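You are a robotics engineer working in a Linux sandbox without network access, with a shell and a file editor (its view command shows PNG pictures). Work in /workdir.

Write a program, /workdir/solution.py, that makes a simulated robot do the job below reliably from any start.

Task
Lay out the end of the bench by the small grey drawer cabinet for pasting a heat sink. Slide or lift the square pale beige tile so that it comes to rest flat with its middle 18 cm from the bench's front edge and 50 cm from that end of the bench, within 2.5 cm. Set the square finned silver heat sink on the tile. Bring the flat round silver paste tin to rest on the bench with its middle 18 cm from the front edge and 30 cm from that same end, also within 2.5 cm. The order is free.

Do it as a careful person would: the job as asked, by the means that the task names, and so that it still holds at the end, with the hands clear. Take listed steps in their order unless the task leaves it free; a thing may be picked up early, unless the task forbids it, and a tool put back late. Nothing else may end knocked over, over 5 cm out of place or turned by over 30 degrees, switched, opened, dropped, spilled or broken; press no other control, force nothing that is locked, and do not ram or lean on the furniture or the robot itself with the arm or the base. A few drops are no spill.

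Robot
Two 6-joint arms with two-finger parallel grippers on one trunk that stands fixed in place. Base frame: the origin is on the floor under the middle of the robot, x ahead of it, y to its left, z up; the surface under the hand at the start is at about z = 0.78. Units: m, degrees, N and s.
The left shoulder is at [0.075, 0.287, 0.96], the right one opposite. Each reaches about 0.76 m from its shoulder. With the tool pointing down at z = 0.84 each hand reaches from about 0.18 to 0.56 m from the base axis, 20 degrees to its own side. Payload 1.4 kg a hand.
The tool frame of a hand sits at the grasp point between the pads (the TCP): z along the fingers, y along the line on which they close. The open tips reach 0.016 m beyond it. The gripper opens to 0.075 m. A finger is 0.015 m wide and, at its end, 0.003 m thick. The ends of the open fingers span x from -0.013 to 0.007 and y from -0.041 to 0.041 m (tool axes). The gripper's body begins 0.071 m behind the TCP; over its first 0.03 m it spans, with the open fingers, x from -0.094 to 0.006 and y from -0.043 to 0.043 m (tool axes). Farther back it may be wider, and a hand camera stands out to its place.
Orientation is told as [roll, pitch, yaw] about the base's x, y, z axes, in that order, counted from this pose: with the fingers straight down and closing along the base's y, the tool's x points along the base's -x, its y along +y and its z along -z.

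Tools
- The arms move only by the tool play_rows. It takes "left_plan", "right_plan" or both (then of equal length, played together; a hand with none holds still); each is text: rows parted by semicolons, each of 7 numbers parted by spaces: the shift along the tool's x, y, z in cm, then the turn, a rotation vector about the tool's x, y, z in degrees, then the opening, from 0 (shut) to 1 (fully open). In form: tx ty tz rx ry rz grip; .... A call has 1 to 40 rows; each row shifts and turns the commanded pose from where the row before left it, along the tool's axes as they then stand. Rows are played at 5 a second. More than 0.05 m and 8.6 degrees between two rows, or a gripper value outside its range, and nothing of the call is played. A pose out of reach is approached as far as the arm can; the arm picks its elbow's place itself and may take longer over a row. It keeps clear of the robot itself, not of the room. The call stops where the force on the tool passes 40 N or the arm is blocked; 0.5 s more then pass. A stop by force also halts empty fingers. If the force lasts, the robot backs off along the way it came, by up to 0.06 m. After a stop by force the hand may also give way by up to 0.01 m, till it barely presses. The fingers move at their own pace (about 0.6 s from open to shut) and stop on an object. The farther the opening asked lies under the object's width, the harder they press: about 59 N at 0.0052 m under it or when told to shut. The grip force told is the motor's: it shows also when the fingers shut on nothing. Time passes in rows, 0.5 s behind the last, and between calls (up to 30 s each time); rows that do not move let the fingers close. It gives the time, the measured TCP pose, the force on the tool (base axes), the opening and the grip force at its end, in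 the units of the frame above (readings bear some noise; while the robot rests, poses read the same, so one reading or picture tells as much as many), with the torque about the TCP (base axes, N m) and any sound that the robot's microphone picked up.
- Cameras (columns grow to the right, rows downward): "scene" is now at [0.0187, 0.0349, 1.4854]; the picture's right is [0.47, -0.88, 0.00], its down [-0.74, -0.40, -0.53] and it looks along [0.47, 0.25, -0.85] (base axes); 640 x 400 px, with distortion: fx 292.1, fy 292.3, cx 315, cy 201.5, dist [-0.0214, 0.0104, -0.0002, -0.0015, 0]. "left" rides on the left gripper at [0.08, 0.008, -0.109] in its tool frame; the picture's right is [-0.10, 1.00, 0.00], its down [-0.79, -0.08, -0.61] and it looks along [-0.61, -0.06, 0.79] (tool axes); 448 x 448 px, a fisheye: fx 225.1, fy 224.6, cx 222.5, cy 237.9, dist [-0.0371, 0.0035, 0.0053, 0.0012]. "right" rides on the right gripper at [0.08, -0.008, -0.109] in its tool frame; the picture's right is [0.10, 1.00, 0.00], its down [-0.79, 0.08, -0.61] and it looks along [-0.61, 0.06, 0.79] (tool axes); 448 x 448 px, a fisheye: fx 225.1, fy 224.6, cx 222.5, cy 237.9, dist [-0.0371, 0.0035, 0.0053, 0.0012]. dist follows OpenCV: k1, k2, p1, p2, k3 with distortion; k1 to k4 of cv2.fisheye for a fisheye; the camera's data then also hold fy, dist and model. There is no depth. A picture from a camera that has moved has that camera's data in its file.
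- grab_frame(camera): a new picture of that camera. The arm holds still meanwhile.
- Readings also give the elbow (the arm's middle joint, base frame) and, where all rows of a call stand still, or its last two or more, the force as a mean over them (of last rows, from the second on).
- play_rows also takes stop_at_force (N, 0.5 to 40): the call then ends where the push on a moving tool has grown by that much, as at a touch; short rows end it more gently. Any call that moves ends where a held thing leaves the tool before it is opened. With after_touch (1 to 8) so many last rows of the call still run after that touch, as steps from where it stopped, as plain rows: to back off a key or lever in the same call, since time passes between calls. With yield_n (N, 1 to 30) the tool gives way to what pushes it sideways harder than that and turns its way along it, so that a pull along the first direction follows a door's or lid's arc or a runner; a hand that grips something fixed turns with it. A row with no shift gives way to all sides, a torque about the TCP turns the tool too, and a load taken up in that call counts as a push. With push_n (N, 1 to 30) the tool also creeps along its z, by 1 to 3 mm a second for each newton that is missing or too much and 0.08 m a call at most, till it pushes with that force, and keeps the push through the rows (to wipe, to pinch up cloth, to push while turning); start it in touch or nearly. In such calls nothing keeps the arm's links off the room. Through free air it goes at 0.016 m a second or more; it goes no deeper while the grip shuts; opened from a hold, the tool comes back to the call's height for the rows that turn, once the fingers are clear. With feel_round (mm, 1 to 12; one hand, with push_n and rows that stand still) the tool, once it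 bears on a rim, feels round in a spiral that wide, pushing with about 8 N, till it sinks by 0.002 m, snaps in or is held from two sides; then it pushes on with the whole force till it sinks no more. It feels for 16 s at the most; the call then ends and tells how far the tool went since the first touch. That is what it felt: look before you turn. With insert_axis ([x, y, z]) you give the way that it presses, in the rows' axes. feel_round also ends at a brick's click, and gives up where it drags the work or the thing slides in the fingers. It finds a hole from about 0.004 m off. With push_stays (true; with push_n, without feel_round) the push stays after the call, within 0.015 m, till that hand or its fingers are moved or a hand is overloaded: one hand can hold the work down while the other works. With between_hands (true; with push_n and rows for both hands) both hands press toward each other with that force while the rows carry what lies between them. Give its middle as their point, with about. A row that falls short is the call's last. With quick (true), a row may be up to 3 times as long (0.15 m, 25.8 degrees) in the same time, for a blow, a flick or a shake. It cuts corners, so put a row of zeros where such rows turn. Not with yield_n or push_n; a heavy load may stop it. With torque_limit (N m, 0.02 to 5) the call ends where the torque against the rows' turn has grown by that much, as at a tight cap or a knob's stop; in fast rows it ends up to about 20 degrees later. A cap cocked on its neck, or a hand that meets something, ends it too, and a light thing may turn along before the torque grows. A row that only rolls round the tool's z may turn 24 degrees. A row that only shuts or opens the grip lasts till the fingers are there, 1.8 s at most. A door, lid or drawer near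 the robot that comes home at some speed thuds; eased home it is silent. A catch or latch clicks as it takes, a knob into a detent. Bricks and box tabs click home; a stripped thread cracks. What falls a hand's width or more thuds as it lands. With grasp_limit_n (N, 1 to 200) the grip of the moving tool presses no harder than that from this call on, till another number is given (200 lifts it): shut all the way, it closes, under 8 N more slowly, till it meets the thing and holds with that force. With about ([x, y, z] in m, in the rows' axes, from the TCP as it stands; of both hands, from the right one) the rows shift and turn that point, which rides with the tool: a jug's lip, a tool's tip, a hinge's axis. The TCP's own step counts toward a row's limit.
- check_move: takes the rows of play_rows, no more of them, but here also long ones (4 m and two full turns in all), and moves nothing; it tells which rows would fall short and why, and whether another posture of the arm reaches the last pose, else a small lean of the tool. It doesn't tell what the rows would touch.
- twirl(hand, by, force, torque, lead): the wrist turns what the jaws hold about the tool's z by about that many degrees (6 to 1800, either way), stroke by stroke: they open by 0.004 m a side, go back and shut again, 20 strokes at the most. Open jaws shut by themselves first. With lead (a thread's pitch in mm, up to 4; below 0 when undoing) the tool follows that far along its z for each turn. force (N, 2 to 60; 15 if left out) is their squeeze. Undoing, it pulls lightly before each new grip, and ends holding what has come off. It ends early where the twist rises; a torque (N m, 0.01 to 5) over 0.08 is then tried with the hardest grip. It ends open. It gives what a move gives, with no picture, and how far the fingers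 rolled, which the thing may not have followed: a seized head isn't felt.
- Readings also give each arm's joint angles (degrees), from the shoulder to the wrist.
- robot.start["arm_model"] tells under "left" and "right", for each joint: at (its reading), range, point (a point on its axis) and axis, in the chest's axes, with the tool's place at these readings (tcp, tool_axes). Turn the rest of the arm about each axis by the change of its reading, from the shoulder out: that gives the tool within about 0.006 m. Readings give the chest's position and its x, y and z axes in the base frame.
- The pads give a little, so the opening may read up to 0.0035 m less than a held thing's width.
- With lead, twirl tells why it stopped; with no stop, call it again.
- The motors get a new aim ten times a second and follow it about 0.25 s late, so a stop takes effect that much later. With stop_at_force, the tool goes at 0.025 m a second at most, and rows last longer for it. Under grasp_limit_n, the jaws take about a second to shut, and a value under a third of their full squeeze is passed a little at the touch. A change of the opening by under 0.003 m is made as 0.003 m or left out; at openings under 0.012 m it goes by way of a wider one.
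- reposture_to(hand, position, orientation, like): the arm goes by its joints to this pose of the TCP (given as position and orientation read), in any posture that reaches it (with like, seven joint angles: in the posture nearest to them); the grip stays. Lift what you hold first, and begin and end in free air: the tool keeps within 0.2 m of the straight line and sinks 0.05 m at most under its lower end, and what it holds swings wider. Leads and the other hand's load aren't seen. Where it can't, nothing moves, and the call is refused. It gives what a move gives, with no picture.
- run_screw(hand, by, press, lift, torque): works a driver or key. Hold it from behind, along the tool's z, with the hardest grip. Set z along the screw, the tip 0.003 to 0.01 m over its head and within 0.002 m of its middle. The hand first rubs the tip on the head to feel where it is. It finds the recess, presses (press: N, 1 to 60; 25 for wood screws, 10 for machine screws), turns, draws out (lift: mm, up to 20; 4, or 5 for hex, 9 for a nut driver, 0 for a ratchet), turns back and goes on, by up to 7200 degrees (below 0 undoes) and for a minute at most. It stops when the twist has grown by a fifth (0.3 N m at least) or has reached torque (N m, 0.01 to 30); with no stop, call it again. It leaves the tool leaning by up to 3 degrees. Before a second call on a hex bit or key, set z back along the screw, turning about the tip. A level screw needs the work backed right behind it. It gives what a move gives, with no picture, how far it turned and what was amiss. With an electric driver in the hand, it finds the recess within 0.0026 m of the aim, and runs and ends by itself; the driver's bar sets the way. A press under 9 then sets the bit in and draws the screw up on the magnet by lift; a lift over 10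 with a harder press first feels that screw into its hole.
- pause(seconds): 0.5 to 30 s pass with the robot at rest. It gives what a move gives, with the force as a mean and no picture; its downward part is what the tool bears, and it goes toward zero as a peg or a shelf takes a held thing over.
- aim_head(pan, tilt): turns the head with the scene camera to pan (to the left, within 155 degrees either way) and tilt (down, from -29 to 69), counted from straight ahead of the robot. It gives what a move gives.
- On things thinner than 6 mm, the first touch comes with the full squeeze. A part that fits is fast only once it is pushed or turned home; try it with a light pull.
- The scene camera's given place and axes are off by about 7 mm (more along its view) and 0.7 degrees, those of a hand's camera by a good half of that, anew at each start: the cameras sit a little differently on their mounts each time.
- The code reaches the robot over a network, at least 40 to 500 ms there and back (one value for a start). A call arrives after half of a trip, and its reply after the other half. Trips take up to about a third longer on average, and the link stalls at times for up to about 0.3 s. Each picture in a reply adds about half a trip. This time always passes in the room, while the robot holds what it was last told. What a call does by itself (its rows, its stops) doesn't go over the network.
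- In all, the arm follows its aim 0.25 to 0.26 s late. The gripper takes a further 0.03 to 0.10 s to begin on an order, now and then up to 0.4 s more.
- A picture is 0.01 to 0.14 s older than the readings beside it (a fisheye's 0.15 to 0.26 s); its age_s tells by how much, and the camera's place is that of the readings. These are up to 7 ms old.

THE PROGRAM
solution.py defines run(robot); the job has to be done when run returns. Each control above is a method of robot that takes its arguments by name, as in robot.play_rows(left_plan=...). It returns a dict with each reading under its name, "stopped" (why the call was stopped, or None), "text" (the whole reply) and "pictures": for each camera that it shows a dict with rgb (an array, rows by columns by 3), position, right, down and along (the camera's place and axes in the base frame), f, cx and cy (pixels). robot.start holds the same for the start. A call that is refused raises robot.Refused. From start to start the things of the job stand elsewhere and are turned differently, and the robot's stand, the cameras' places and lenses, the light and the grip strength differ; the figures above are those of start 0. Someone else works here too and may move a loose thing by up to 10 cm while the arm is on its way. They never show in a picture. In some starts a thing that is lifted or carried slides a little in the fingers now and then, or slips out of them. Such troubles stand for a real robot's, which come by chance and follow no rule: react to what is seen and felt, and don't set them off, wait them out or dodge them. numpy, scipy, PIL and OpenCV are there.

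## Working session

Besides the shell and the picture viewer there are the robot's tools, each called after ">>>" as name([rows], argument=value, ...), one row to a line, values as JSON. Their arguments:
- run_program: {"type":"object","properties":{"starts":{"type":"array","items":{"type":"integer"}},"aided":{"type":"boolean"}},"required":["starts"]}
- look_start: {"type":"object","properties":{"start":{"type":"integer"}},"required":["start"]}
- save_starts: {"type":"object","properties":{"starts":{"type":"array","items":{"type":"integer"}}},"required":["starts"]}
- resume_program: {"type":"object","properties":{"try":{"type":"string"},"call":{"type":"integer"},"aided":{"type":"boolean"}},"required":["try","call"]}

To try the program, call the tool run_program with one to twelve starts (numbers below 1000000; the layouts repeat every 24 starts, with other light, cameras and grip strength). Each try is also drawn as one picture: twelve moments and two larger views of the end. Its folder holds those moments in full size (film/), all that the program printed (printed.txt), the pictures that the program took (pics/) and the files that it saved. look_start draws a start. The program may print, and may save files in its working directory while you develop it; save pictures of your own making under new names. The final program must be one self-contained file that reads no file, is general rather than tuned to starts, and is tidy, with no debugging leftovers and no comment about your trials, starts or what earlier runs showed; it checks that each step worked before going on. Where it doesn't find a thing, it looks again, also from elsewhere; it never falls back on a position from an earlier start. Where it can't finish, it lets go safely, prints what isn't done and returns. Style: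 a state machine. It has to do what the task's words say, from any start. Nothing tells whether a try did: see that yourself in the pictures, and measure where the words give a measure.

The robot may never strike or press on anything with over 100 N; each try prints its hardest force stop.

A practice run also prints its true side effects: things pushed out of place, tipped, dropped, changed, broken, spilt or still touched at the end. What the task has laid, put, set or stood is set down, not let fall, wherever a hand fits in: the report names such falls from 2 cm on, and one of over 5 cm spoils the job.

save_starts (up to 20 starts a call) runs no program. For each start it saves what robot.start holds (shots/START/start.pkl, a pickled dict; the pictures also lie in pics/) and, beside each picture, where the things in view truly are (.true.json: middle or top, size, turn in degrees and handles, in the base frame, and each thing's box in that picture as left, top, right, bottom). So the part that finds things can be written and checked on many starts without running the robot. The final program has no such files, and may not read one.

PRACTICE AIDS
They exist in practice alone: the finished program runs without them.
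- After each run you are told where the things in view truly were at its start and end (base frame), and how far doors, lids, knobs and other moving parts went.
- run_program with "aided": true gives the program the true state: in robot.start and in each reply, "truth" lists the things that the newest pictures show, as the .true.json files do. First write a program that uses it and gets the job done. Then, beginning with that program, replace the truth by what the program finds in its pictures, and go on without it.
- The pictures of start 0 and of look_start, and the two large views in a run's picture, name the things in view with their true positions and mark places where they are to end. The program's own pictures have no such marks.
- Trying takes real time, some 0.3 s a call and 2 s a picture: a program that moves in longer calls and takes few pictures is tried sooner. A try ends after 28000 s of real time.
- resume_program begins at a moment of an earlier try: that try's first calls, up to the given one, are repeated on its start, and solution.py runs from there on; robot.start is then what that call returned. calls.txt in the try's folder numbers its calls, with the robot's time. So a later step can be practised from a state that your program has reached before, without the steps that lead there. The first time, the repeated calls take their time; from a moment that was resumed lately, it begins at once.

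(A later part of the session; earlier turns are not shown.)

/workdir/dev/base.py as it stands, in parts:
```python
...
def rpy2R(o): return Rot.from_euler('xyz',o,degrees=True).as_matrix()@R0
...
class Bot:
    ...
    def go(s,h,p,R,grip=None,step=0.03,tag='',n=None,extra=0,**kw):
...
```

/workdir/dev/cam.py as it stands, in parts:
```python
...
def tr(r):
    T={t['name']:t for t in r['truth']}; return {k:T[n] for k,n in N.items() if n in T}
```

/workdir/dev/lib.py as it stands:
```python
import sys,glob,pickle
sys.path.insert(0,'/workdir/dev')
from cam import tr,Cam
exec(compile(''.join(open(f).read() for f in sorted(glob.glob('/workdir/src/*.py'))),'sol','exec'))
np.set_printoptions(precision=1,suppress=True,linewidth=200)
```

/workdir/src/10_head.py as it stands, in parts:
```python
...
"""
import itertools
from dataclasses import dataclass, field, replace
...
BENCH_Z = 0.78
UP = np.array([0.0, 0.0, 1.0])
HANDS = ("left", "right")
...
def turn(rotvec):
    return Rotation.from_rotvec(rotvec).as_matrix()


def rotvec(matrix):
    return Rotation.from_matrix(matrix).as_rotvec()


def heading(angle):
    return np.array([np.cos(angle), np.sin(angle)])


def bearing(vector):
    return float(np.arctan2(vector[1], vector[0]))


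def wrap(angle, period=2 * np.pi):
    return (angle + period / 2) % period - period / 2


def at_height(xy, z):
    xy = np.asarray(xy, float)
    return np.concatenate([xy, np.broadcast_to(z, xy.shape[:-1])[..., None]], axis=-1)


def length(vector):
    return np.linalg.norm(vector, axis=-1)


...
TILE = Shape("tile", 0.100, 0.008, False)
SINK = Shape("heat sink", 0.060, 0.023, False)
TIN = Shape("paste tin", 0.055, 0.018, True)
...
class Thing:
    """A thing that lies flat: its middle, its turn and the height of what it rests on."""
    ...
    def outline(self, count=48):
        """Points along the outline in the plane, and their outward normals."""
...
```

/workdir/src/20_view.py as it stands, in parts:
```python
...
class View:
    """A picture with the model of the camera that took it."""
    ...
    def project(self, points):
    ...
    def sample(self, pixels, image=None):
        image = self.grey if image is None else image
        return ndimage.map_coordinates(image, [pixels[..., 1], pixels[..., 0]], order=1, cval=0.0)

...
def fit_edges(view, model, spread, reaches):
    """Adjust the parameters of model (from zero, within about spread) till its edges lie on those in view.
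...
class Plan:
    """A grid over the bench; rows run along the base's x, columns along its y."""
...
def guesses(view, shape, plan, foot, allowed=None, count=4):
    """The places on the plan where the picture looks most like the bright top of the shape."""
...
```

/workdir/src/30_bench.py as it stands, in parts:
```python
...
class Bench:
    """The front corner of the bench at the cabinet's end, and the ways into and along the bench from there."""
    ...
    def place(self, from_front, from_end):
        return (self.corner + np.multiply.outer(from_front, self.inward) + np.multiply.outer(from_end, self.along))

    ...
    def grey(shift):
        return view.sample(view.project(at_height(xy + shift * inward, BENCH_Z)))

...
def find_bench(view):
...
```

```bash
cd /workdir; cat > src/40_eye.py <<'E'


# ---------------------------------------------------------------- the hand cameras

FULL_OPENING = 0.075
FINGER_INNER_EDGE = np.array([[-0.0046, 0.0375, 0.016], [-0.0186, 0.0375, 0.0], [-0.0377, 0.0375, -0.03]])
FINGER_OUTER_EDGE = np.array([[0.005, 0.0411, 0.016], [0.005, 0.0467, -0.012], [0.005, 0.0562, -0.034],
                              [0.005, 0.0618, -0.048]])
FINGER_ROOT = np.array([[0.005, 0.064, -0.066], [-0.055, 0.064, -0.066], [-0.055, 0.0375, -0.05]])


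@dataclass
class Pose:
    position: np.ndarray
    axes: np.ndarray

    def apply(self, points):
        return self.position + np.asarray(points) @ self.axes.T

    def shifted(self, shift):
        return Pose(self.position + shift, self.axes)


def finger(points, side, opening):
    """Points of the fully open finger, moved to the given side and opening."""
    return (points - [0, (FULL_OPENING - opening) / 2, 0]) * [1, side, 1]


def finger_edges(opening):
    points, ways = [], []
    for side, (edge, dark) in itertools.product((1, -1), ((FINGER_INNER_EDGE, (1, 0, 0)),
                                                          (FINGER_OUTER_EDGE, (0, -1, 0)))):
        edge = finger(edge, side, opening)
        for start, end in zip(edge, edge[1:]):
            points += [start + share * (end - start) for share in np.linspace(0.1, 0.9, 7)]
            ways += [[np.multiply(dark, [1, side, 1]), (end - start) / length(end - start)]] * 7
    return np.array(points), np.array(ways)


class Eye:
    """A hand camera; its true seat on the gripper is learnt from where it sees the open fingers."""

    def __init__(self):
        self.seats = []

    def view(self, picture, read, opening):
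        """The picture in the tool's frame, with the gripper itself masked out."""
        view = View(picture)
        view.position = read.axes.T @ (view.position - read.position)
        view.axes = read.axes.T @ view.axes
        if opening > FULL_OPENING - 0.002:
            self.learn_seat(view, opening)
        if self.seats:
            seat = np.median(self.seats, axis=0)
            view.position, view.axes = view.position + seat[:3], turn(seat[3:]) @ view.axes
        hull = np.vstack([FINGER_INNER_EDGE, FINGER_OUTER_EDGE, FINGER_ROOT])
        body = np.array(list(itertools.product((0.008, -0.09), np.linspace(-0.07, 0.07, 5), (-0.062, -0.2))))
        hidden = np.zeros(view.grey.shape, np.uint8)
        for part in (finger(hull, 1, opening), finger(hull, -1, opening), body):
            cv2.fillConvexPoly(hidden, cv2.convexHull(np.round(view.project(part)).astype(np.int32)), 1)
        rows, columns = np.indices(hidden.shape)
        in_lens = np.hypot(columns - view.centre[0], rows - view.centre[1]) < view.focal[0]
        view.usable = (in_lens & ~ndimage.binary_dilation(hidden, iterations=2)).astype(np.float32)
        return view

    def learn_seat(self, view, opening):
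        points, ways = finger_edges(opening)
        shifts = np.array(list(itertools.product(np.arange(-0.014, 0.0141, 0.002), repeat=3)))[:, None]
        across = ways[:, 0] * [0.0045, 0.0015, 0]
        bright, dark = (view.sample(view.project(points + sign * across - shifts)) + 8 for sign in (-1, 1))
        rough = shifts[np.argmax(np.tanh(4 * np.log(bright / dark)).mean(axis=1)), 0]

        def model(p):
            return (points - rough - p[:3] - view.position) @ turn(p[3:]) + view.position, ways

        params, met, _ = fit_edges(view, model, [0.004] * 3 + [0.005] * 3, (4, 3, 2, 2))
        if met > 0.75:
            self.seats.append(np.concatenate([rough + params[:3], params[3:]]))


def mounted(view, pose):
    """A view given in the tool's frame, as it stands in the room when the tool is at pose."""
    placed = copy.copy(view)
    placed.position, placed.axes = pose.apply(view.position), pose.axes @ view.axes
    return placed


def thing_edges(thing):
    return rim(*thing.outline(), thing.top)


def bench_edges(bench):
    """The inner sides of the trim along the front and along the end."""
    inset = TRIM_WIDTH / 2
    front = bench.place(np.full(40, inset), np.linspace(0.02, 0.7, 40))
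    end = bench.place(np.linspace(0.02, 0.28, 24), np.full(24, inset))
    return [rim(front, np.tile(bench.inward, (40, 1)), BENCH_Z), rim(end, np.tile(bench.along, (24, 1)), BENCH_Z)]


def fit_pose(view, pose, marks, reaches, spread=(0.012, 0.06)):
    """The tool's pose, near pose, from which the edges in marks lie where the hand camera sees them."""
    points, ways = (np.concatenate(part) for part in zip(*marks))

    def model(p):
        spin = turn(p[3:])
        return (points - pose.position - p[:3]) @ spin + pose.position, ways @ spin

    params, met, seen = fit_edges(mounted(view, pose), model, np.repeat(spread, 3), reaches)
    return Pose(pose.position + params[:3], turn(params[3:]) @ pose.axes), met, seen


def agreement(view, pose, mark):
    """The share of a mark's visible edge that lies where it should, and the share that is visible."""
    return fit_pose(view, pose, [mark], (3, 2), spread=(0.0006, 0.001))[1:]


def sight_thing(view, pose, thing, window):
    """The tool's pose relative to a thing that is expected within window of where it should appear."""
    plan = Plan(thing.xy - window - thing.shape.radius - 0.01, thing.xy + window + thing.shape.radius + 0.01, 0.0015)
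    near = length(plan.xy - thing.xy) < window
    starts = []
    for rise in np.arange(-2, 3) * 0.008:
        for guess in guesses(mounted(view, pose), thing.shape, plan, thing.foot + rise, near, count=2):
            twist = 0.0 if thing.shape.is_round else wrap(thing.yaw - guess.yaw, np.pi / 2)
            spin = turn(UP * np.clip(twist, -0.2, 0.2))
            position = at_height(thing.xy, thing.top) + spin @ (pose.position - at_height(guess.xy, guess.top))
            starts.append((guess.match, Pose(position, spin @ pose.axes)))
    best, best_score = None, 0.0
    for _, start in sorted(starts, key=lambda item: -item[0])[:4]:
        fitted, met, seen = fit_pose(view, start, [thing_edges(thing)], (5, 4, 3, 2, 2))
        plausible = length(rotvec(fitted.axes @ pose.axes.T)) < 0.25 and abs(fitted.position[2] - pose.position[2]) < 0.03
        if plausible and met > 0.72 and seen > 0.5 and met * seen > best_score:
            best, best_score = fitted, met * seen
    return best


def sight(view, pose, thing, others, window):
    """The tool's pose on the map, from the thing and from other marks in view.

    Gives None if the thing isn't there, else the pose and whether the other marks bear it out.
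    """
    pose = sight_thing(view, pose, thing, window)
    if pose is None:
        return None
    own, middle = thing_edges(thing), at_height(thing.xy, thing.top)
    best = None
    for twist in (0.0, 0.05, -0.05, 0.1, -0.1) if thing.shape.is_round else (0.0,):
        spin = turn(UP * twist)
        start = Pose(middle + spin @ (pose.position - middle), spin @ pose.axes)
        fitted = fit_pose(view, start, [own, own, *others], (8, 6, 4, 3, 2))[0]
        shares = np.array([agreement(view, fitted, mark) for mark in others])
        support, visible = (shares[:, 0] * shares[:, 1]).sum(), shares[:, 1].sum()
        if best is None or support > best[0]:
            best = (support, visible, fitted)
    support, visible, fitted = best
    if support < 0.4 * visible:
        return pose, visible < 0.5
    return fit_pose(view, fitted, [own], (3, 2, 2), spread=(0.004, 0.004))[0], True
E
sed -i 's/^import itertools/import copy\nimport itertools/' src/10_head.py
sed -i 's/^@dataclass\nclass Bench/&/; 0,/^@dataclass/s//TRIM_WIDTH = 0.004\n\n\n@dataclass/' src/30_bench.py
cd dev; cat > t5.py <<'E'
from lib import *
from base import rpy2R
import time
def read(st,h): return Pose(np.array(st[h+'_position']),rpy2R(st[h+'_orientation']))
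SH={'tile':TILE,'sink':SINK,'tin':TIN}
for s in range(24,32):
    st,log=pickle.load(open(f'/workdir/runs/007_start{s}/log.pkl','rb'))
    eyes={h:Eye() for h in HANDS}
    for h in HANDS: eyes[h].view(st['pictures'][h],read(st,h),0.075)
    T=tr(log[3][1]); T.update(tr([r for t,r in log if t=='scene'][0]))
    fx=T['bench']['centre'][0]-0.644; ey=T['bench']['centre'][1]+1.37
    bench=Bench(np.array([fx+0.0015,ey-0.0015]),np.array([1.,0]),np.array([0,-1.]))
    for k,r in log:
        if k not in SH: continue
        T.update(tr(r)); th={n:Thing(SH[n],np.array(T[n]['centre'][:2]),np.radians(T[n]['yaw'])) for n in SH}
        h='right' if k=='tile' else 'left'; rd=read(r['state'],h)
        t0=time.time()
        v=eyes[h].view(r['pictures'][h],rd,0.075)
        p1=sight_thing(v,rd,th[k],0.05)
        oth=[thing_edges(t) for n,t in th.items() if n!=k]+bench_edges(bench)
        res=sight(v,rd,th[k],oth,0.05)
        if res is None: print(s,k,'NONE'); continue
        p,ok=res
        print(s,k,'alone',(p1.position-rd.position)*1e3,np.degrees(rotvec(p1.axes@rd.axes.T)),'joint',(p.position-rd.position)*1e3,np.degrees(rotvec(p.axes@rd.axes.T)),ok,' '.join('%.1f/%.1f'%agreement(v,p,m) for m in [thing_edges(th[k])]+oth),f'{time.time()-t0:.1f}s')
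E
python3 t5.py
```

```text
24 sink alone [ 0.3 -0.1  2.3] [-0.8 -1.   1.5] joint [-0.4 -0.4  4.1] [-0.5 -0.4  1.4] True 1.0/1.0 1.0/0.8 0.9/0.9 0.0/0.0 0.9/0.6 0.5s
24 sink alone [-0.8 -2.2  2.9] [-0.7 -1.   1.3] joint [-1.8 -2.5  4.1] [-0.4 -0.5  1.3] True 1.0/1.0 1.0/0.6 0.9/0.6 0.0/0.0 0.9/0.5 0.5s
24 tin alone [-1.7  1.5 -2.8] [-0.8 -3.1 -0. ] joint [-2.9  0.1  3.7] [-0.4 -0.7  1.5] True 0.9/1.0 1.0/0.7 1.0/1.0 0.0/0.0 0.3/0.2 0.2s
24 tin alone [-4.8  4.1 -8.3] [-0.3 -1.9 -0.3] joint [-9.4  0.7  1.4] [0.6 0.7 2.1] True 0.8/1.0 1.0/0.7 1.0/1.0 0.0/0.0 1.0/0.3 0.2s
24 tile alone [-0.2 -3.7  0.2] [1.4 0.6 0.8] joint [ 0.8 -4.1  0.2] [1.6 1.  1.1] True 1.0/1.0 0.9/0.9 0.9/0.8 1.0/0.5 1.0/0.6 0.7s
24 tile alone [ 0.3 -4.4  0.2] [1.5 0.6 1. ] joint [ 0.7 -4.6  0.2] [1.6 0.9 1.1] True 1.0/1.0 1.0/0.8 1.0/0.7 1.0/0.5 0.8/0.5 0.8s
25 sink alone [  2.4  15.3 -11.5] [ 2.6  4.3 -1.9] joint [ 1.6 14.7 -9.5] [ 3.   5.  -1.5] True 1.0/1.0 1.0/0.8 1.0/0.6 0.0/0.0 0.9/0.8 0.5s
25 sink alone [  2.1  12.  -11. ] [ 2.4  4.1 -2.2] joint [ 0.7 11.9 -9.3] [ 2.7  4.8 -2. ] True 1.0/1.0 1.0/0.6 0.9/0.5 0.0/0.0 0.9/0.7 0.5s
25 tin alone [ -1.3  15.8 -13.6] [1.8 2.  0.1] joint [ 0.6 16.8 -9.6] [ 3.1  4.3 -1.6] True 0.8/1.0 1.0/0.7 1.0/1.0 0.0/0.0 1.0/0.2 0.2s
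25 tin alone [ -1.7  13.1 -12.8] [1.8 1.4 0.1] joint [  3.2  12.8 -12.8] [ 3.1  4.8 -2.1] True 0.8/1.0 0.9/0.5 0.9/1.0 0.0/0.0 0.0/0.0 0.2s
25 tile alone [ 4.2 -1.6  0.2] [-1.4 -2.1  2.6] joint [ 5.1 -2.  -0. ] [-1.1 -1.8  2.8] True 1.0/1.0 1.0/1.0 1.0/0.4 1.0/0.6 1.0/0.6 0.8s
25 tile alone [ 4.7 -1.7  0. ] [-1.2 -2.1  2.6] joint [ 5.1 -1.8 -0.1] [-1.1 -1.8  2.7] True 1.0/1.0 1.0/1.0 1.0/0.2 1.0/0.5 1.0/0.6 0.7s
26 sink alone [-1.5 -4.2  9.8] [-1.9 -3.8  3. ] joint [-1.9 -3.1 10.3] [-2.1 -3.6  2.2] True 1.0/1.0 1.0/0.4 0.7/1.0 0.0/0.0 1.0/0.5 0.5s
26 sink alone [-2.6 -5.6 10. ] [-1.8 -3.9  2.6] joint [-3.4 -4.8 10.7] [-2.1 -3.7  2. ] True 1.0/1.0 1.0/0.2 0.6/1.0 0.0/0.0 1.0/0.4 0.5s
26 tin alone [-8.6 -0.3  7.2] [-3.4 -6.   0.3] joint [-8.8 -1.8 12.8] [-2.8 -3.6  1.9] True 0.9/1.0 0.9/0.4 0.7/1.0 0.0/0.0 0.0/0.0 0.2s
26 tin alone [-8.1 -2.5  8.1] [-3.4 -6.1  0.1] joint [-11.4  -2.9  13.8] [-2.6 -3.5  1.8] True 0.7/1.0 0.3/0.3 0.5/1.0 0.0/0.0 0.0/0.0 0.2s
26 tile alone [-1.7 -7.7 -2.4] [ 0.5  2.3 -1.9] joint [-0.9 -8.3 -2.7] [ 0.9  2.7 -1.8] True 1.0/1.0 1.0/1.0 0.0/0.0 1.0/0.6 1.0/0.5 0.7s
26 tile alone [  1.6 -32.9  -2.9] [ 0.9  2.3 -2.5] joint [  1.8 -34.3  -2.4] [ 1.9  2.6 -1.8] True 0.9/1.0 0.2/1.0 0.0/0.1 0.8/0.6 1.0/0.4 0.7s
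27 sink alone [ 0.2  2.  -3.7] [1.4 1.6 0.2] joint [ 0.5  1.4 -3.6] [1.7 1.7 0.3] True 1.0/1.0 1.0/0.4 0.7/1.0 0.0/0.0 0.9/0.8 0.5s
27 sink alone [ 0.2  0.9 -3.7] [1.9 1.5 0.5] joint [-0.4  1.  -2.9] [1.9 1.9 0.4] True 1.0/1.0 1.0/0.2 0.6/1.0 0.0/0.0 0.9/0.8 0.5s
27 tin alone [-3.7  7.2 -5.8] [ 1.7 -1.7 -0.3] joint [-4.4  6.4 -1. ] [2.6 0.5 0.4] True 0.9/1.0 0.7/0.7 0.6/1.0 0.0/0.0 0.8/0.5 0.2s
27 tin alone [-1.6  5.2 -5.7] [ 0.8 -1.6 -0. ] joint [-5.6  6.2 -0.7] [ 2.3  0.1 -0.1] True 0.8/1.0 0.6/0.6 0.7/1.0 0.0/0.0 0.5/0.5 0.2s
27 tile alone [-13.2  15.1   8.5] [ 4.8 -3.2 -2.7] joint [-12.   14.1   8.4] [ 5.2 -2.6 -2.2] True 1.0/1.0 1.0/1.0 0.9/0.6 1.0/0.6 0.6/0.7 0.7s
27 tile alone [-12.8  14.5   8.8] [ 4.9 -3.1 -2.8] joint [-12.1  13.8   8.8] [ 5.2 -2.7 -2.3] True 1.0/1.0 0.9/1.0 0.8/0.5 1.0/0.5 0.5/0.6 0.7s
28 sink alone [-0.6  2.  10.1] [ 3.4 -3.2 -3. ] joint [-0.8  2.1  9.5] [ 3.7 -3.5 -3.6] True 1.0/1.0 1.0/0.4 0.7/1.0 0.0/0.0 0.9/0.5 0.5s
28 sink alone [-1.6  1.4  9.9] [ 3.4 -3.2 -2.8] joint [-1.6  1.5  9.5] [ 3.7 -3.6 -3.5] True 1.0/1.0 1.0/0.1 0.5/1.0 0.0/0.0 0.9/0.5 0.5s
28 tin alone [-5.5 -3.2  7.3] [ 2.2 -6.3 -0.5] joint [-5.4 -0.6 10.2] [ 2.6 -5.4 -3.2] True 1.0/1.0 0.9/1.0 0.9/1.0 0.0/0.0 1.0/0.2 0.2s
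28 tin alone [-3.6 -3.5  7.3] [ 0.3 -5.9  0.1] joint [-7.2 -1.8 11. ] [ 2.5 -5.6 -3.3] True 0.8/1.0 0.8/1.0 0.7/1.0 0.0/0.0 0.4/0.1 0.2s
28 tile alone [0.5 5.3 6.6] [ 2.8 -3.7  3.4] joint [0.5 5.4 6.6] [ 2.8 -3.7  3.2] True 1.0/1.0 0.9/1.0 1.0/1.0 1.0/0.6 0.7/0.4 0.7s
28 tile alone [0.4 5.4 6.8] [ 2.8 -3.7  3.5] joint [0.5 5.4 6.7] [ 2.8 -3.7  3.3] True 1.0/1.0 0.8/1.0 0.9/1.0 1.0/0.6 0.7/0.4 0.8s
29 sink alone [0.3 0.7 9.4] [ 1.  -3.9  0.5] joint [-0.6  0.4  9.9] [ 1.4 -4.   0. ] True 1.0/1.0 0.0/0.0 0.8/1.0 0.0/0.0 0.8/0.6 0.5s
29 sink alone [-0.5  0.1  9.2] [ 1.1 -4.  -0.2] joint [-0.9 -0.6  9.2] [ 1.7 -4.1 -0.2] True 1.0/1.0 0.0/0.0 0.7/1.0 0.0/0.0 0.9/0.5 0.5s
29 tin alone [-5.4 -1.2  6.9] [-0.2 -6.8 -0.1] joint [-6.3 -1.8 12.5] [ 0.6 -4.6  0.4] True 0.9/1.0 0.8/0.6 0.7/1.0 0.0/0.0 0.9/0.3 0.2s
29 tin alone [-7.6 -2.3  9.6] [ 0.1 -6.8 -0.2] joint [-8.1 -2.8 12.1] [ 0.4 -5.1  0.5] True 0.8/1.0 0.4/0.6 0.5/1.0 0.0/0.0 0.7/0.2 0.2s
29 tile alone [2.6 1.9 0.7] [-0.9 -2.9  1.9] joint [3.  1.8 0.7] [-0.8 -2.7  1.8] True 1.0/1.0 0.9/1.0 1.0/0.7 1.0/0.6 0.7/0.5 0.7s
29 tile alone [2.5 2.  0.4] [-1.  -3.1  1.8] joint [2.7 1.9 0.5] [-0.9 -2.8  1.8] True 1.0/1.0 0.8/0.9 0.9/0.6 1.0/0.5 0.8/0.5 0.7s
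30 sink alone [-0.8 -0.   1.6] [-1.7 -0.3  2.1] joint [-1.2  0.7  1.8] [-2.1 -0.3  2.1] True 1.0/1.0 0.0/0.0 0.9/1.0 0.0/0.0 0.9/0.5 0.5s
30 sink alone [-1.8 -0.6  2. ] [-2.1 -0.2  2. ] joint [-1.8 -0.6  1.9] [-2.1 -0.3  1.9] True 1.0/1.0 0.0/0.0 0.8/1.0 0.0/0.0 0.9/0.5 0.5s
30 tin alone [-6.2  5.6 -4.1] [-2.9 -2.4  0.2] joint [-7.8  5.6 -1.8] [-2.7 -1.8  0.8] True 0.9/1.0 0.0/0.0 0.9/0.7 0.0/0.0 0.0/0.0 0.2s
30 tin alone [-8.   2.9 -2.1] [-2.4 -2.3  0. ] joint [-9.1  3.3 -1. ] [-2.6 -1.9  0.5] True 0.8/1.0 0.0/0.0 1.0/0.5 0.0/0.0 0.0/0.0 0.2s
30 tile alone [-1.6  7.7  4.3] [ 0.7 -3.9 -0.6] joint [-1.4  7.4  4.2] [ 0.8 -3.8 -0.5] True 1.0/1.0 0.9/1.0 1.0/0.6 0.8/0.5 0.9/0.7 0.7s
30 tile alone [-1.7  7.9  5.3] [ 0.5 -3.7 -0.6] joint [-1.5  7.6  4.8] [ 0.8 -3.7 -0.5] True 1.0/1.0 0.9/1.0 1.0/0.6 0.8/0.4 1.0/0.7 0.7s
31 sink alone [ 1.4  2.6 -1.3] [ 1.3  0.4 -1.7] joint [ 1.2  2.5 -0.2] [ 1.3  0.8 -1.6] True 1.0/1.0 1.0/0.9 0.9/1.0 0.0/0.0 0.8/0.6 0.5s
31 sink alone [ 0.4  0.3 -1. ] [ 1.4  0.3 -1.9] joint [-0.   0.3 -0.2] [ 1.4  0.8 -1.8] True 1.0/1.0 0.9/0.7 0.8/1.0 0.0/0.0 0.9/0.5 0.5s
31 tin alone [-1.5  3.4 -4.9] [ 0.3 -1.8 -0.2] joint [-1.4  3.9  0.2] [ 1.6  0.5 -1.5] True 0.9/1.0 1.0/0.6 1.0/0.9 0.0/0.0 0.0/0.0 0.2s
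31 tin alone [-0.6  0.5 -4.7] [-0.3 -1.2 -0. ] joint [-0.3  0.4 -2.1] [ 2.   1.3 -1.6] True 0.8/1.0 1.0/0.6 1.0/0.6 0.0/0.0 0.0/0.0 0.2s
31 tile alone [-1.3 -1.6  0.8] [-0.6 -1.2 -2.9] joint [-1.  -1.8  0.9] [-0.5 -1.  -3. ] True 1.0/1.0 0.9/1.0 0.9/1.0 1.0/0.5 1.0/0.6 0.7s
31 tile alone [-1.3 -2.   1.1] [-0.6 -1.2 -2.9] joint [-1.1 -2.1  1. ] [-0.5 -1.1 -3. ] True 1.0/1.0 0.9/1.0 0.8/0.8 1.0/0.4 1.0/0.6 0.7s
```

```bash
cd /workdir/dev; cat > t6.py <<'E'
from lib import *
from base import rpy2R
def read(st,h): return Pose(np.array(st[h+'_position']),rpy2R(st[h+'_orientation']))
SH={'tile':TILE,'sink':SINK,'tin':TIN}
ims=[];cab=[]
for s in range(24,32):
    st,log=pickle.load(open(f'/workdir/runs/007_start{s}/log.pkl','rb'))
    eye=Eye(); eye.view(st['pictures']['left'],read(st,'left'),0.075)
    r0=[r for t,r in log if t=='scene'][0]; T=tr(r0)
    fx=T['bench']['centre'][0]-0.644; ey=T['bench']['centre'][1]+1.37
    bench=Bench(np.array([fx+0.0015,ey-0.0015]),np.array([1.,0]),np.array([0,-1.]))
    th={n:Thing(SH[n],np.array(T[n]['centre'][:2]),np.radians(T[n]['yaw'])) for n in SH}
    r=[r for k,r in log if k=='tin'][0]; rd=read(r['state'],'left'); v=eye.view(r['pictures']['left'],rd,0.075)
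    oth=[thing_edges(th['tile'])]+bench_edges(bench)
    p,ok=sight(v,rd,th['sink'],oth,0.05) or (None,None)
    if p is None: continue
    m=mounted(v,p); t=th['tin']
    def model(q):
        xy,n=t.outline(); return rim(xy+q[:2]+q[2]*n,n,t.top)
    q,met,seen=fit_edges(m,model,[.01,.01,.003],(5,3,2,2)); print(s,'tin dx dy dr',q*1e3,round(met,2))
    c=m.project(at_height(t.xy,t.top)).round().astype(int)
    im=cv2.resize(v.rgb[c[1]-32:c[1]+20,c[0]-38:c[0]+38].astype(np.uint8),None,fx=6,fy=6,interpolation=cv2.INTER_CUBIC)
    for u in m.project(at_height(t.outline(16)[0],t.top)): cv2.circle(im,tuple(np.round((u-c+[38.5,32.5])*6).astype(int)),2,(255,0,0),-1)
    if len(ims)<4: ims.append(im)
    # cabinet seen from the head, camera corrected with the true things
    sv=View(r0['pictures']['scene']); pose=Pose(sv.position.copy(),np.eye(3)); sv.position=np.zeros(3)
    b=find_bench(View(r0['pictures']['scene'])); pose=pose.shifted(at_height(bench.corner-b.corner,0.))
    pose=fit_pose(sv,pose,[thing_edges(x) for x in th.values()]+bench_edges(bench),(4,3,2,2),spread=(0.008,0.012))[0]
    m=mounted(sv,pose)
    if s in (25,28,30,27):
        im=cv2.resize(np.clip(sv.rgb*1.3,0,255).astype(np.uint8),None,fx=4,fy=4,interpolation=cv2.INTER_CUBIC)
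        U,W,H=0.312,0.165,1.085
        def P(u,w,z): return m.project(np.array([fx+u,ey-w,z]))
        for u,w,z in ((U,0,.78),(U,W,.78),(U,0,H),(U,W,H),(U+0.4,W,.78),(U+.053,0.173,0.824),(U+.053,0.173,0.97)):
            cv2.circle(im,tuple(np.round((P(u,w,z)+.5)*4).astype(int)),3,(255,0,0),-1)
        c=(P(U,W/2,0.9)*4).astype(int); cab.append(cv2.resize(im[max(c[1]-300,0):max(c[1]-300,0)+560,c[0]-200:c[0]+256],(456,560)))
cv2.imwrite('/workdir/v/a.png',np.vstack([np.hstack(ims),np.hstack(cab)])[...,::-1])
E
python3 t6.py
```

```text
24 tin dx dy dr [ 0.   0.3 -0.1] 0.88
25 tin dx dy dr [ 0.4 -0.2 -0.5] 0.83
26 tin dx dy dr [ 0.2  0.1 -1. ] 0.8
27 tin dx dy dr [ 0.3  0.5 -1. ] 0.85
28 tin dx dy dr [ 1.5  0.2 -0.7] 0.92
29 tin dx dy dr [ 0.7  0.3 -1.2] 0.81
30 tin dx dy dr [-0.7  1.  -1. ] 0.88
31 tin dx dy dr [ 0.9  0.5 -0.2] 0.86
```

View /workdir/v/a.png

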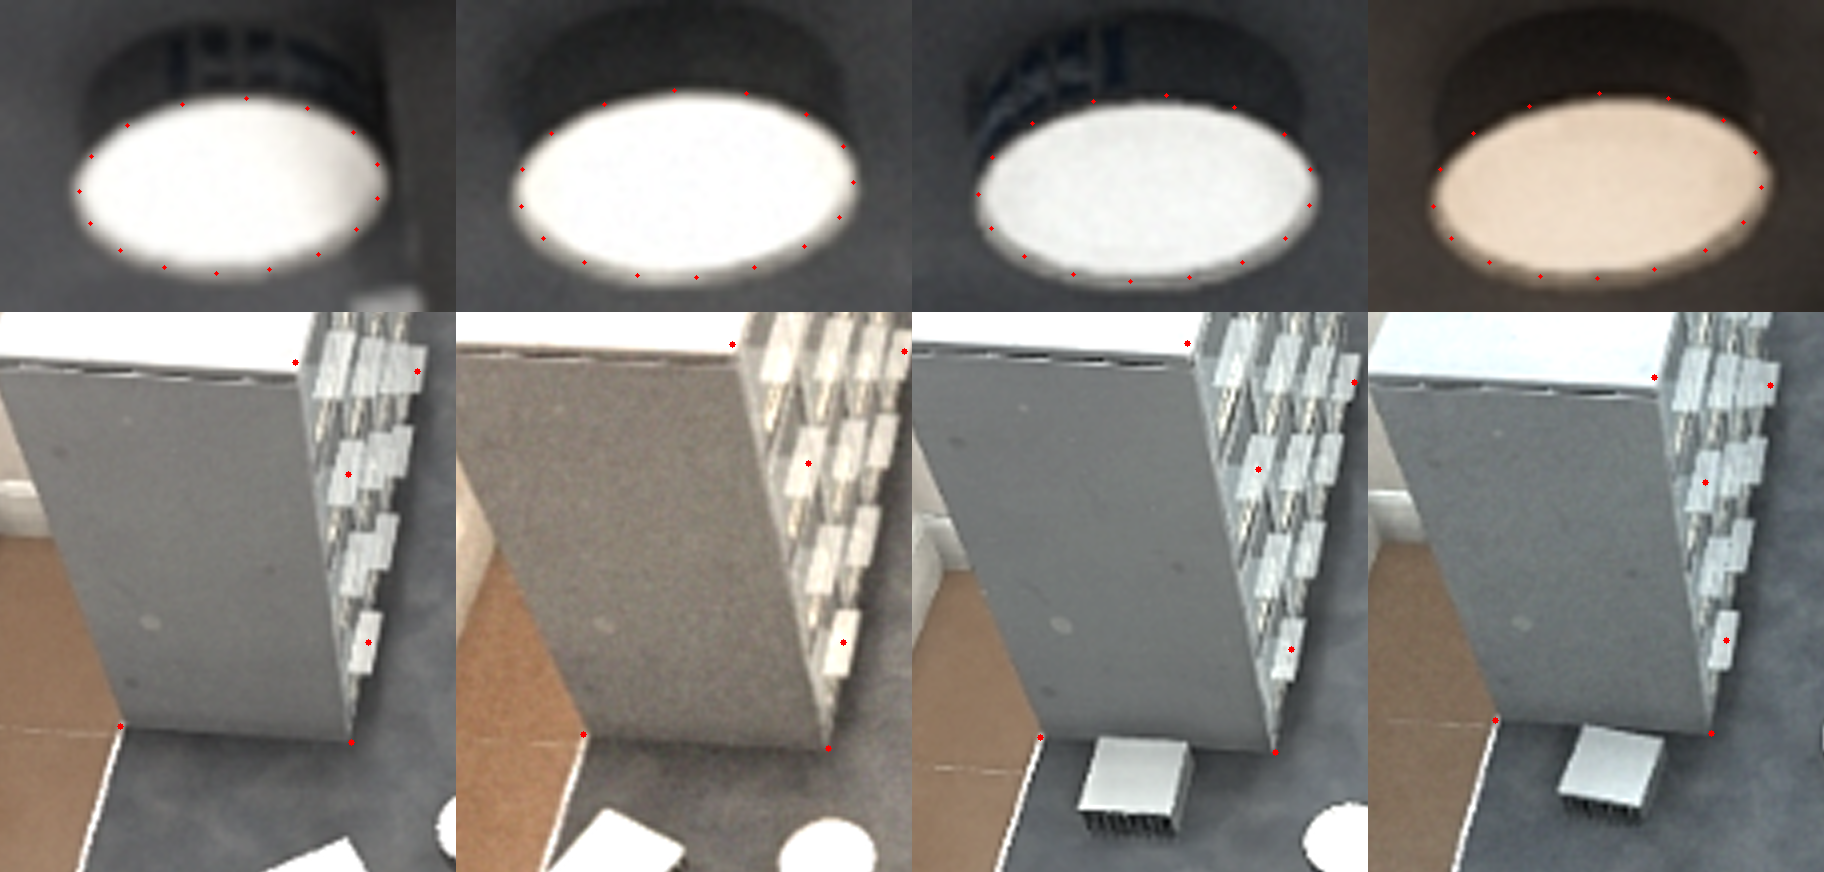

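```bash
cd /workdir; cat > src/50_kin.py <<'E'


# ---------------------------------------------------------------- the arms' build

TOOL_DOWN = np.diag([-1.0, 1.0, -1.0])


def tool_axes(yaw, tilt, lean=0.0):
    """The fingers point down, tipped forward by tilt and sideways by lean; forward is the heading yaw."""
    return Rotation.from_euler("yxz", [-tilt, lean, yaw]).as_matrix() @ TOOL_DOWN


def read_pose(reply, hand):
    axes = Rotation.from_euler("xyz", reply[f"{hand}_orientation"], degrees=True).as_matrix() @ TOOL_DOWN
    return Pose(np.array(reply[f"{hand}_position"], float), axes)


class Linkage:
    """Closed-form kinematics. Angles: swing, shoulder, elbow, wrist pitch, wrist side, roll."""

    def __init__(self, start, hand):
        model = start["arm_model"][hand]
        used = [0, 1, 3, 4, 5, 6]
        chest = Pose(np.array(start["chest position"]), np.array(start["chest axes"]).T)
        points = chest.apply(np.array(model["point"])[used])
        axes = np.array(model["axis"])[used] @ chest.axes.T
        tool = Pose(chest.apply(model["tcp"]), chest.axes @ np.array(model["tool_axes"]).T)
        wrist = points[5] + axes[5] * ((points[4] - points[5]) @ axes[5])
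        self.base = np.array([*points[0, :2], points[1, 2]])
        self.links = [length(b - a) for a, b in zip([self.base, *points[1:4]], [*points[1:4], wrist])]
        self.wrist = tool.axes.T @ (wrist - tool.position)
        angles = self.angles(tool)
        senses = np.array([np.sign(rotvec(self.pose(angles + step).axes @ self.pose(angles).axes.T) @ axis)
                           for step, axis in zip(0.01 * np.eye(6), axes)])
        travel = np.radians(np.array(model["range"])[used] - np.array(model["at"])[used, None])
        self.limits = np.sort(angles[:, None] + senses[:, None] * travel, axis=1)

    def solve(self, pose):
        """The joint angles for a pose, and the length by which the arm could still stretch."""
        offset, upper, fore, neck = self.links
        wrist = pose.apply(self.wrist) - self.base
        swing = bearing(wrist)
        out, side = at_height(heading(swing), 0.0), at_height(heading(swing + np.pi / 2), 0.0)
        x, _, z = pose.axes.T
        pitch = np.arctan2(z[2], z @ out)
        span = np.array([wrist @ out - offset, wrist[2]]) - neck * heading(pitch)
        bend = -np.arccos(np.clip((span @ span - upper ** 2 - fore ** 2) / (2 * upper * fore), -1, 1))
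        shoulder = bearing(span) - np.arctan2(fore * np.sin(bend), upper + fore * np.cos(bend))
        level = np.sin(pitch) * out - np.cos(pitch) * UP
        roll = np.arctan2(np.cross(level, x) @ z, level @ x)
        angles = [swing, shoulder, bend, pitch - shoulder - bend, np.arcsin(np.clip(z @ side, -1, 1)), roll]
        return np.array(angles), upper + fore - length(span)

    def angles(self, pose):
        return self.solve(pose)[0]

    def pose(self, angles):
        swing, shoulder, bend, flex, aside, roll = angles
        out, side = at_height(heading(swing), 0.0), at_height(heading(swing + np.pi / 2), 0.0)
        ways = [np.cos(a) * out + np.sin(a) * UP for a in np.cumsum([0, shoulder, bend, flex])]
        z = np.cos(aside) * ways[3] + np.sin(aside) * side
        x = turn(z * roll) @ np.cross(side, ways[3])
        axes = np.stack([x, np.cross(z, x), z], axis=1)
        return Pose(self.base + np.array(self.links) @ np.array(ways) - axes @ self.wrist, axes)

    def spare(self, pose):
        """How much reach is left at this pose, in m; a joint near its stop counts 2 mm a degree."""
        angles, stretch = self.solve(pose)
        room = np.minimum(angles - self.limits[:, 0], self.limits[:, 1] - angles).min()
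        return min(stretch, 0.002 * np.degrees(room))
E
cat > dev/e5.py <<'E'
def run(robot):
    import io,contextlib
    b=Bot(robot); rng=np.random.default_rng(1); out=[]
    with contextlib.redirect_stdout(io.StringIO()):
        b.go('right',[0.22,-0.40,1.02],tool(0,0))
        for h,o,c in (('left','right',np.array([0.44,0.12,0.89])),('right','left',np.array([0.45,-0.12,0.89]))):
            p=c.copy(); a=np.array([-10. if h=='left' else 30,28])
            b.go(h,p,tool(*a))
            for i in range(45):
                sc=[0.03,0.01,0.03,0.003][i%4]
                p=np.clip(p+rng.normal(size=3)*sc,c-[0.08,0.08,0.03],c+[0.06,0.08,0.06]); 
                if i%3==0: a=np.array([a[0]+rng.normal()*5,np.clip(a[1]+rng.normal()*4,20,38)])
                r=b.go(h,p,tool(*a),step=0.015); r0=r
                if i%2: r=b.go(h,p,tool(*a))
                out.append((h,b.cmd[h],r0,r))
            b.go(h,[0.22,0.38 if h=='left' else -0.4,1.02],tool(0,0))
    pickle.dump((robot.start,out),open('log.pkl','wb'))
E
cat dev/base.py dev/e5.py > solution.py
```

```text
(no output)
```

>>> run_program(starts=[8,17])

```text
start 8: the program ran to its end; ended at 139 s after 139 calls; force stops 0; side effects: none; picture: runs/008_start8/film.png
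truly, at the start (base frame, m): ceramic tile middle [0.413, -0.017, 0.784], turned -66.0 degrees; repair bench middle [0.984, -1.06, 0.39], turned 180.0 degrees; spare heat sink middle [0.598, 0.275, 0.791], turned -84.0 degrees; thermal paste tin middle [0.601, 0.056, 0.789], turned 154.0 degrees; job card middle [0.675, -0.11, 0.78], turned -99.0 degrees; top left small parts cabinet drawer middle [0.705, 0.22, 1.028], slid to 0.0 (shut 0.0, open 0.125); second left small parts cabinet drawer middle [0.705, 0.22, 0.955], slid to 0.0 (shut 0.0, open 0.125); grey block battery middle [0.655, -0.288, 0.803], turned -172.0 degrees; third left small parts cabinet drawer middle [0.705, 0.22, 0.882], slid to 0.0 (shut 0.0, open 0.125)
truly, at the end (base frame, m): ceramic tile middle [0.413, -0.017, 0.784], turned -66.0 degrees; repair bench middle [0.984, -1.06, 0.39], turned 180.0 degrees; spare heat sink middle [0.598, 0.275, 0.791], turned -84.0 degrees; thermal paste tin middle [0.601, 0.056, 0.789], turned 154.0 degrees
truly, parts that move: top left small parts cabinet drawer slides from 0 (shut) to 125 (open) mm: 0 at the start, 0 to 0 on the way, 0 at the end; second left small parts cabinet drawer slides from 0 (shut) to 125 (open) mm: 0 at the start, 0 to 0 on the way, 0 at the end; third left small parts cabinet drawer slides from 0 (shut) to 125 (open) mm: 0 at the start, 0 to 0 on the way, 0 at the end; bottom left small parts cabinet drawer slides from 0 (shut) to 125 (open) mm: 0 at the start, 0 to 0 on the way, 0 at the end; third second small parts cabinet drawer slides from 0 (shut) to 125 (open) mm: 0 at the start, 0 to 0 on the way, 0 at the end; second second small parts cabinet drawer slides from 0 (shut) to 125 (open) mm: 0 at the start, 0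 to 0 on the way, 0 at the end; bottom second small parts cabinet drawer slides from 0 (shut) to 125 (open) mm: 0 at the start, 0 to 0 on the way, 0 at the end; top second small parts cabinet drawer slides from 0 (shut) to 125 (open) mm: 0 at the start, 0 to 0 on the way, 0 at the end

start 17: the program ran to its end; ended at 136 s after 139 calls; force stops 0; side effects: none; picture: runs/008_start17/film.png
truly, at the start (base frame, m): ceramic tile middle [0.547, -0.015, 0.784], turned -180.0 degrees; repair bench middle [0.984, -1.06, 0.39], turned 180.0 degrees; spare heat sink middle [0.591, 0.271, 0.791], turned -160.0 degrees; thermal paste tin middle [0.63, 0.111, 0.789], turned -170.0 degrees; top left small parts cabinet drawer middle [0.705, 0.22, 1.028], slid to 0.0 (shut 0.0, open 0.125); second left small parts cabinet drawer middle [0.705, 0.22, 0.955], slid to 0.0 (shut 0.0, open 0.125); third left small parts cabinet drawer middle [0.705, 0.22, 0.882], slid to 0.0 (shut 0.0, open 0.125)
truly, at the end (base frame, m): ceramic tile middle [0.547, -0.015, 0.784], turned -180.0 degrees; repair bench middle [0.984, -1.06, 0.39], turned 180.0 degrees; spare heat sink middle [0.591, 0.271, 0.791], turned -160.0 degrees; thermal paste tin middle [0.63, 0.111, 0.789], turned -170.0 degrees
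truly, parts that move: top left small parts cabinet drawer slides from 0 (shut) to 125 (open) mm: 0 at the start, 0 to 0 on the way, 0 at the end; second left small parts cabinet drawer slides from 0 (shut) to 125 (open) mm: 0 at the start, 0 to 0 on the way, 0 at the end; third left small parts cabinet drawer slides from 0 (shut) to 125 (open) mm: 0 at the start, 0 to 0 on the way, 0 at the end; bottom left small parts cabinet drawer slides from 0 (shut) to 125 (open) mm: 0 at the start, 0 to 0 on the way, 0 at the end; third second small parts cabinet drawer slides from 0 (shut) to 125 (open) mm: 0 at the start, 0 to 0 on the way, 0 at the end; second second small parts cabinet drawer slides from 0 (shut) to 125 (open) mm: 0 at the start, 0 to 0 on the way, 0 at the end; bottom second small parts cabinet drawer slides from 0 (shut) to 125 (open) mm: 0 at the start, 0 to 0 on the way, 0 at the end; top second small parts cabinet drawer slides from 0 (shut) to 125 (open) mm: 0 at the start, 0 to 0 on the way, 0 at the end
```

```bash
cd /workdir/dev; cat > t7.py <<'E'
from lib import *
from scipy.optimize import least_squares
np.set_printoptions(precision=2)
import matplotlib
E
cat > t7.py <<'E'
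from lib import *
from scipy.optimize import least_squares
np.set_printoptions(precision=2)
for d in sorted(glob.glob('/workdir/runs/008_*')):
    st,out=pickle.load(open(d+'/log.pkl','rb'))
    for h in HANDS:
        L=Linkage(st,h)
        if h=='left' and d.endswith('8'): print(L.links,L.wrist*1e3,np.degrees(L.limits).T)
        rows=[o for o in out if o[0]==h]
        C=np.degrees([L.angles(Pose(*o[1])) for o in rows]); M=np.degrees([L.angles(read_pose(o[3],h)) for o in rows]); M0=np.degrees([L.angles(read_pose(o[2],h)) for o in rows])
        fk=max(length(L.pose(L.angles(Pose(*o[1]))).position-o[1][0]) for o in rows)
        res=[]
        for j in range(6):
            def f(q): return np.clip(M[:-1,j],C[1:,j]+q[1]-q[0],C[1:,j]+q[1]+q[0])-M[1:,j]
            r=least_squares(f,[0.3,0]); res.append([*r.x,np.std(r.fun),np.std(C[1:,j]-M[1:,j])])
        print(d[-8:],h,'fk %.1e'%fk); print(np.array(res).T); print(' creep',np.abs(M-M0)[1::2].mean(0))
E
python3 t7.py
```

```text
_start17 left fk 1.6e-16
[[ 0.23  0.65  0.43  0.32  0.35  0.3 ]
 [-0.08 -0.05 -0.27  0.17  0.04 -0.05]
 [ 0.1   0.14  0.14  0.17  0.17  0.13]
 [ 0.23  0.57  0.42  0.36  0.33  0.3 ]]
 creep [0.01 0.02 0.04 0.04 0.03 0.04]
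_start17 right fk 2.5e-16
[[ 0.23  0.69  0.52  0.49  0.29  0.34]
 [-0.09 -0.22  0.03  0.03 -0.1  -0.04]
 [ 0.1   0.12  0.15  0.18  0.13  0.11]
 [ 0.24  0.64  0.49  0.49  0.28  0.32]]
 creep [0.01 0.02 0.04 0.03 0.01 0.02]
[np.float64(0.020032475239170993), np.float64(0.26402793537761565), np.float64(0.2522583202519227), np.float64(0.07405959504378742)] [ -43.98    0.02 -166.28] [[-173.02  -27.98 -161.26 -101.76  -88.   -117.99]
 [ 147.98  178.02   11.74   74.24   88.    118.01]]
8_start8 left fk 2.2e-16
[[ 0.24  0.69  0.5   0.37  0.34  0.37]
 [-0.04 -0.05 -0.22  0.12  0.02 -0.09]
 [ 0.09  0.18  0.16  0.2   0.13  0.14]
 [ 0.23  0.6   0.48  0.4   0.32  0.36]]
 creep [0.03 0.03 0.04 0.06 0.03 0.03]
8_start8 right fk 2.3e-16
[[ 0.25  0.61  0.54  0.4   0.34  0.25]
 [-0.02 -0.25  0.04 -0.06 -0.18 -0.08]
 [ 0.1   0.12  0.17  0.2   0.12  0.13]
 [ 0.25  0.58  0.52  0.42  0.33  0.26]]
 creep [0.01 0.02 0.03 0.03 0.02 0.02]
```

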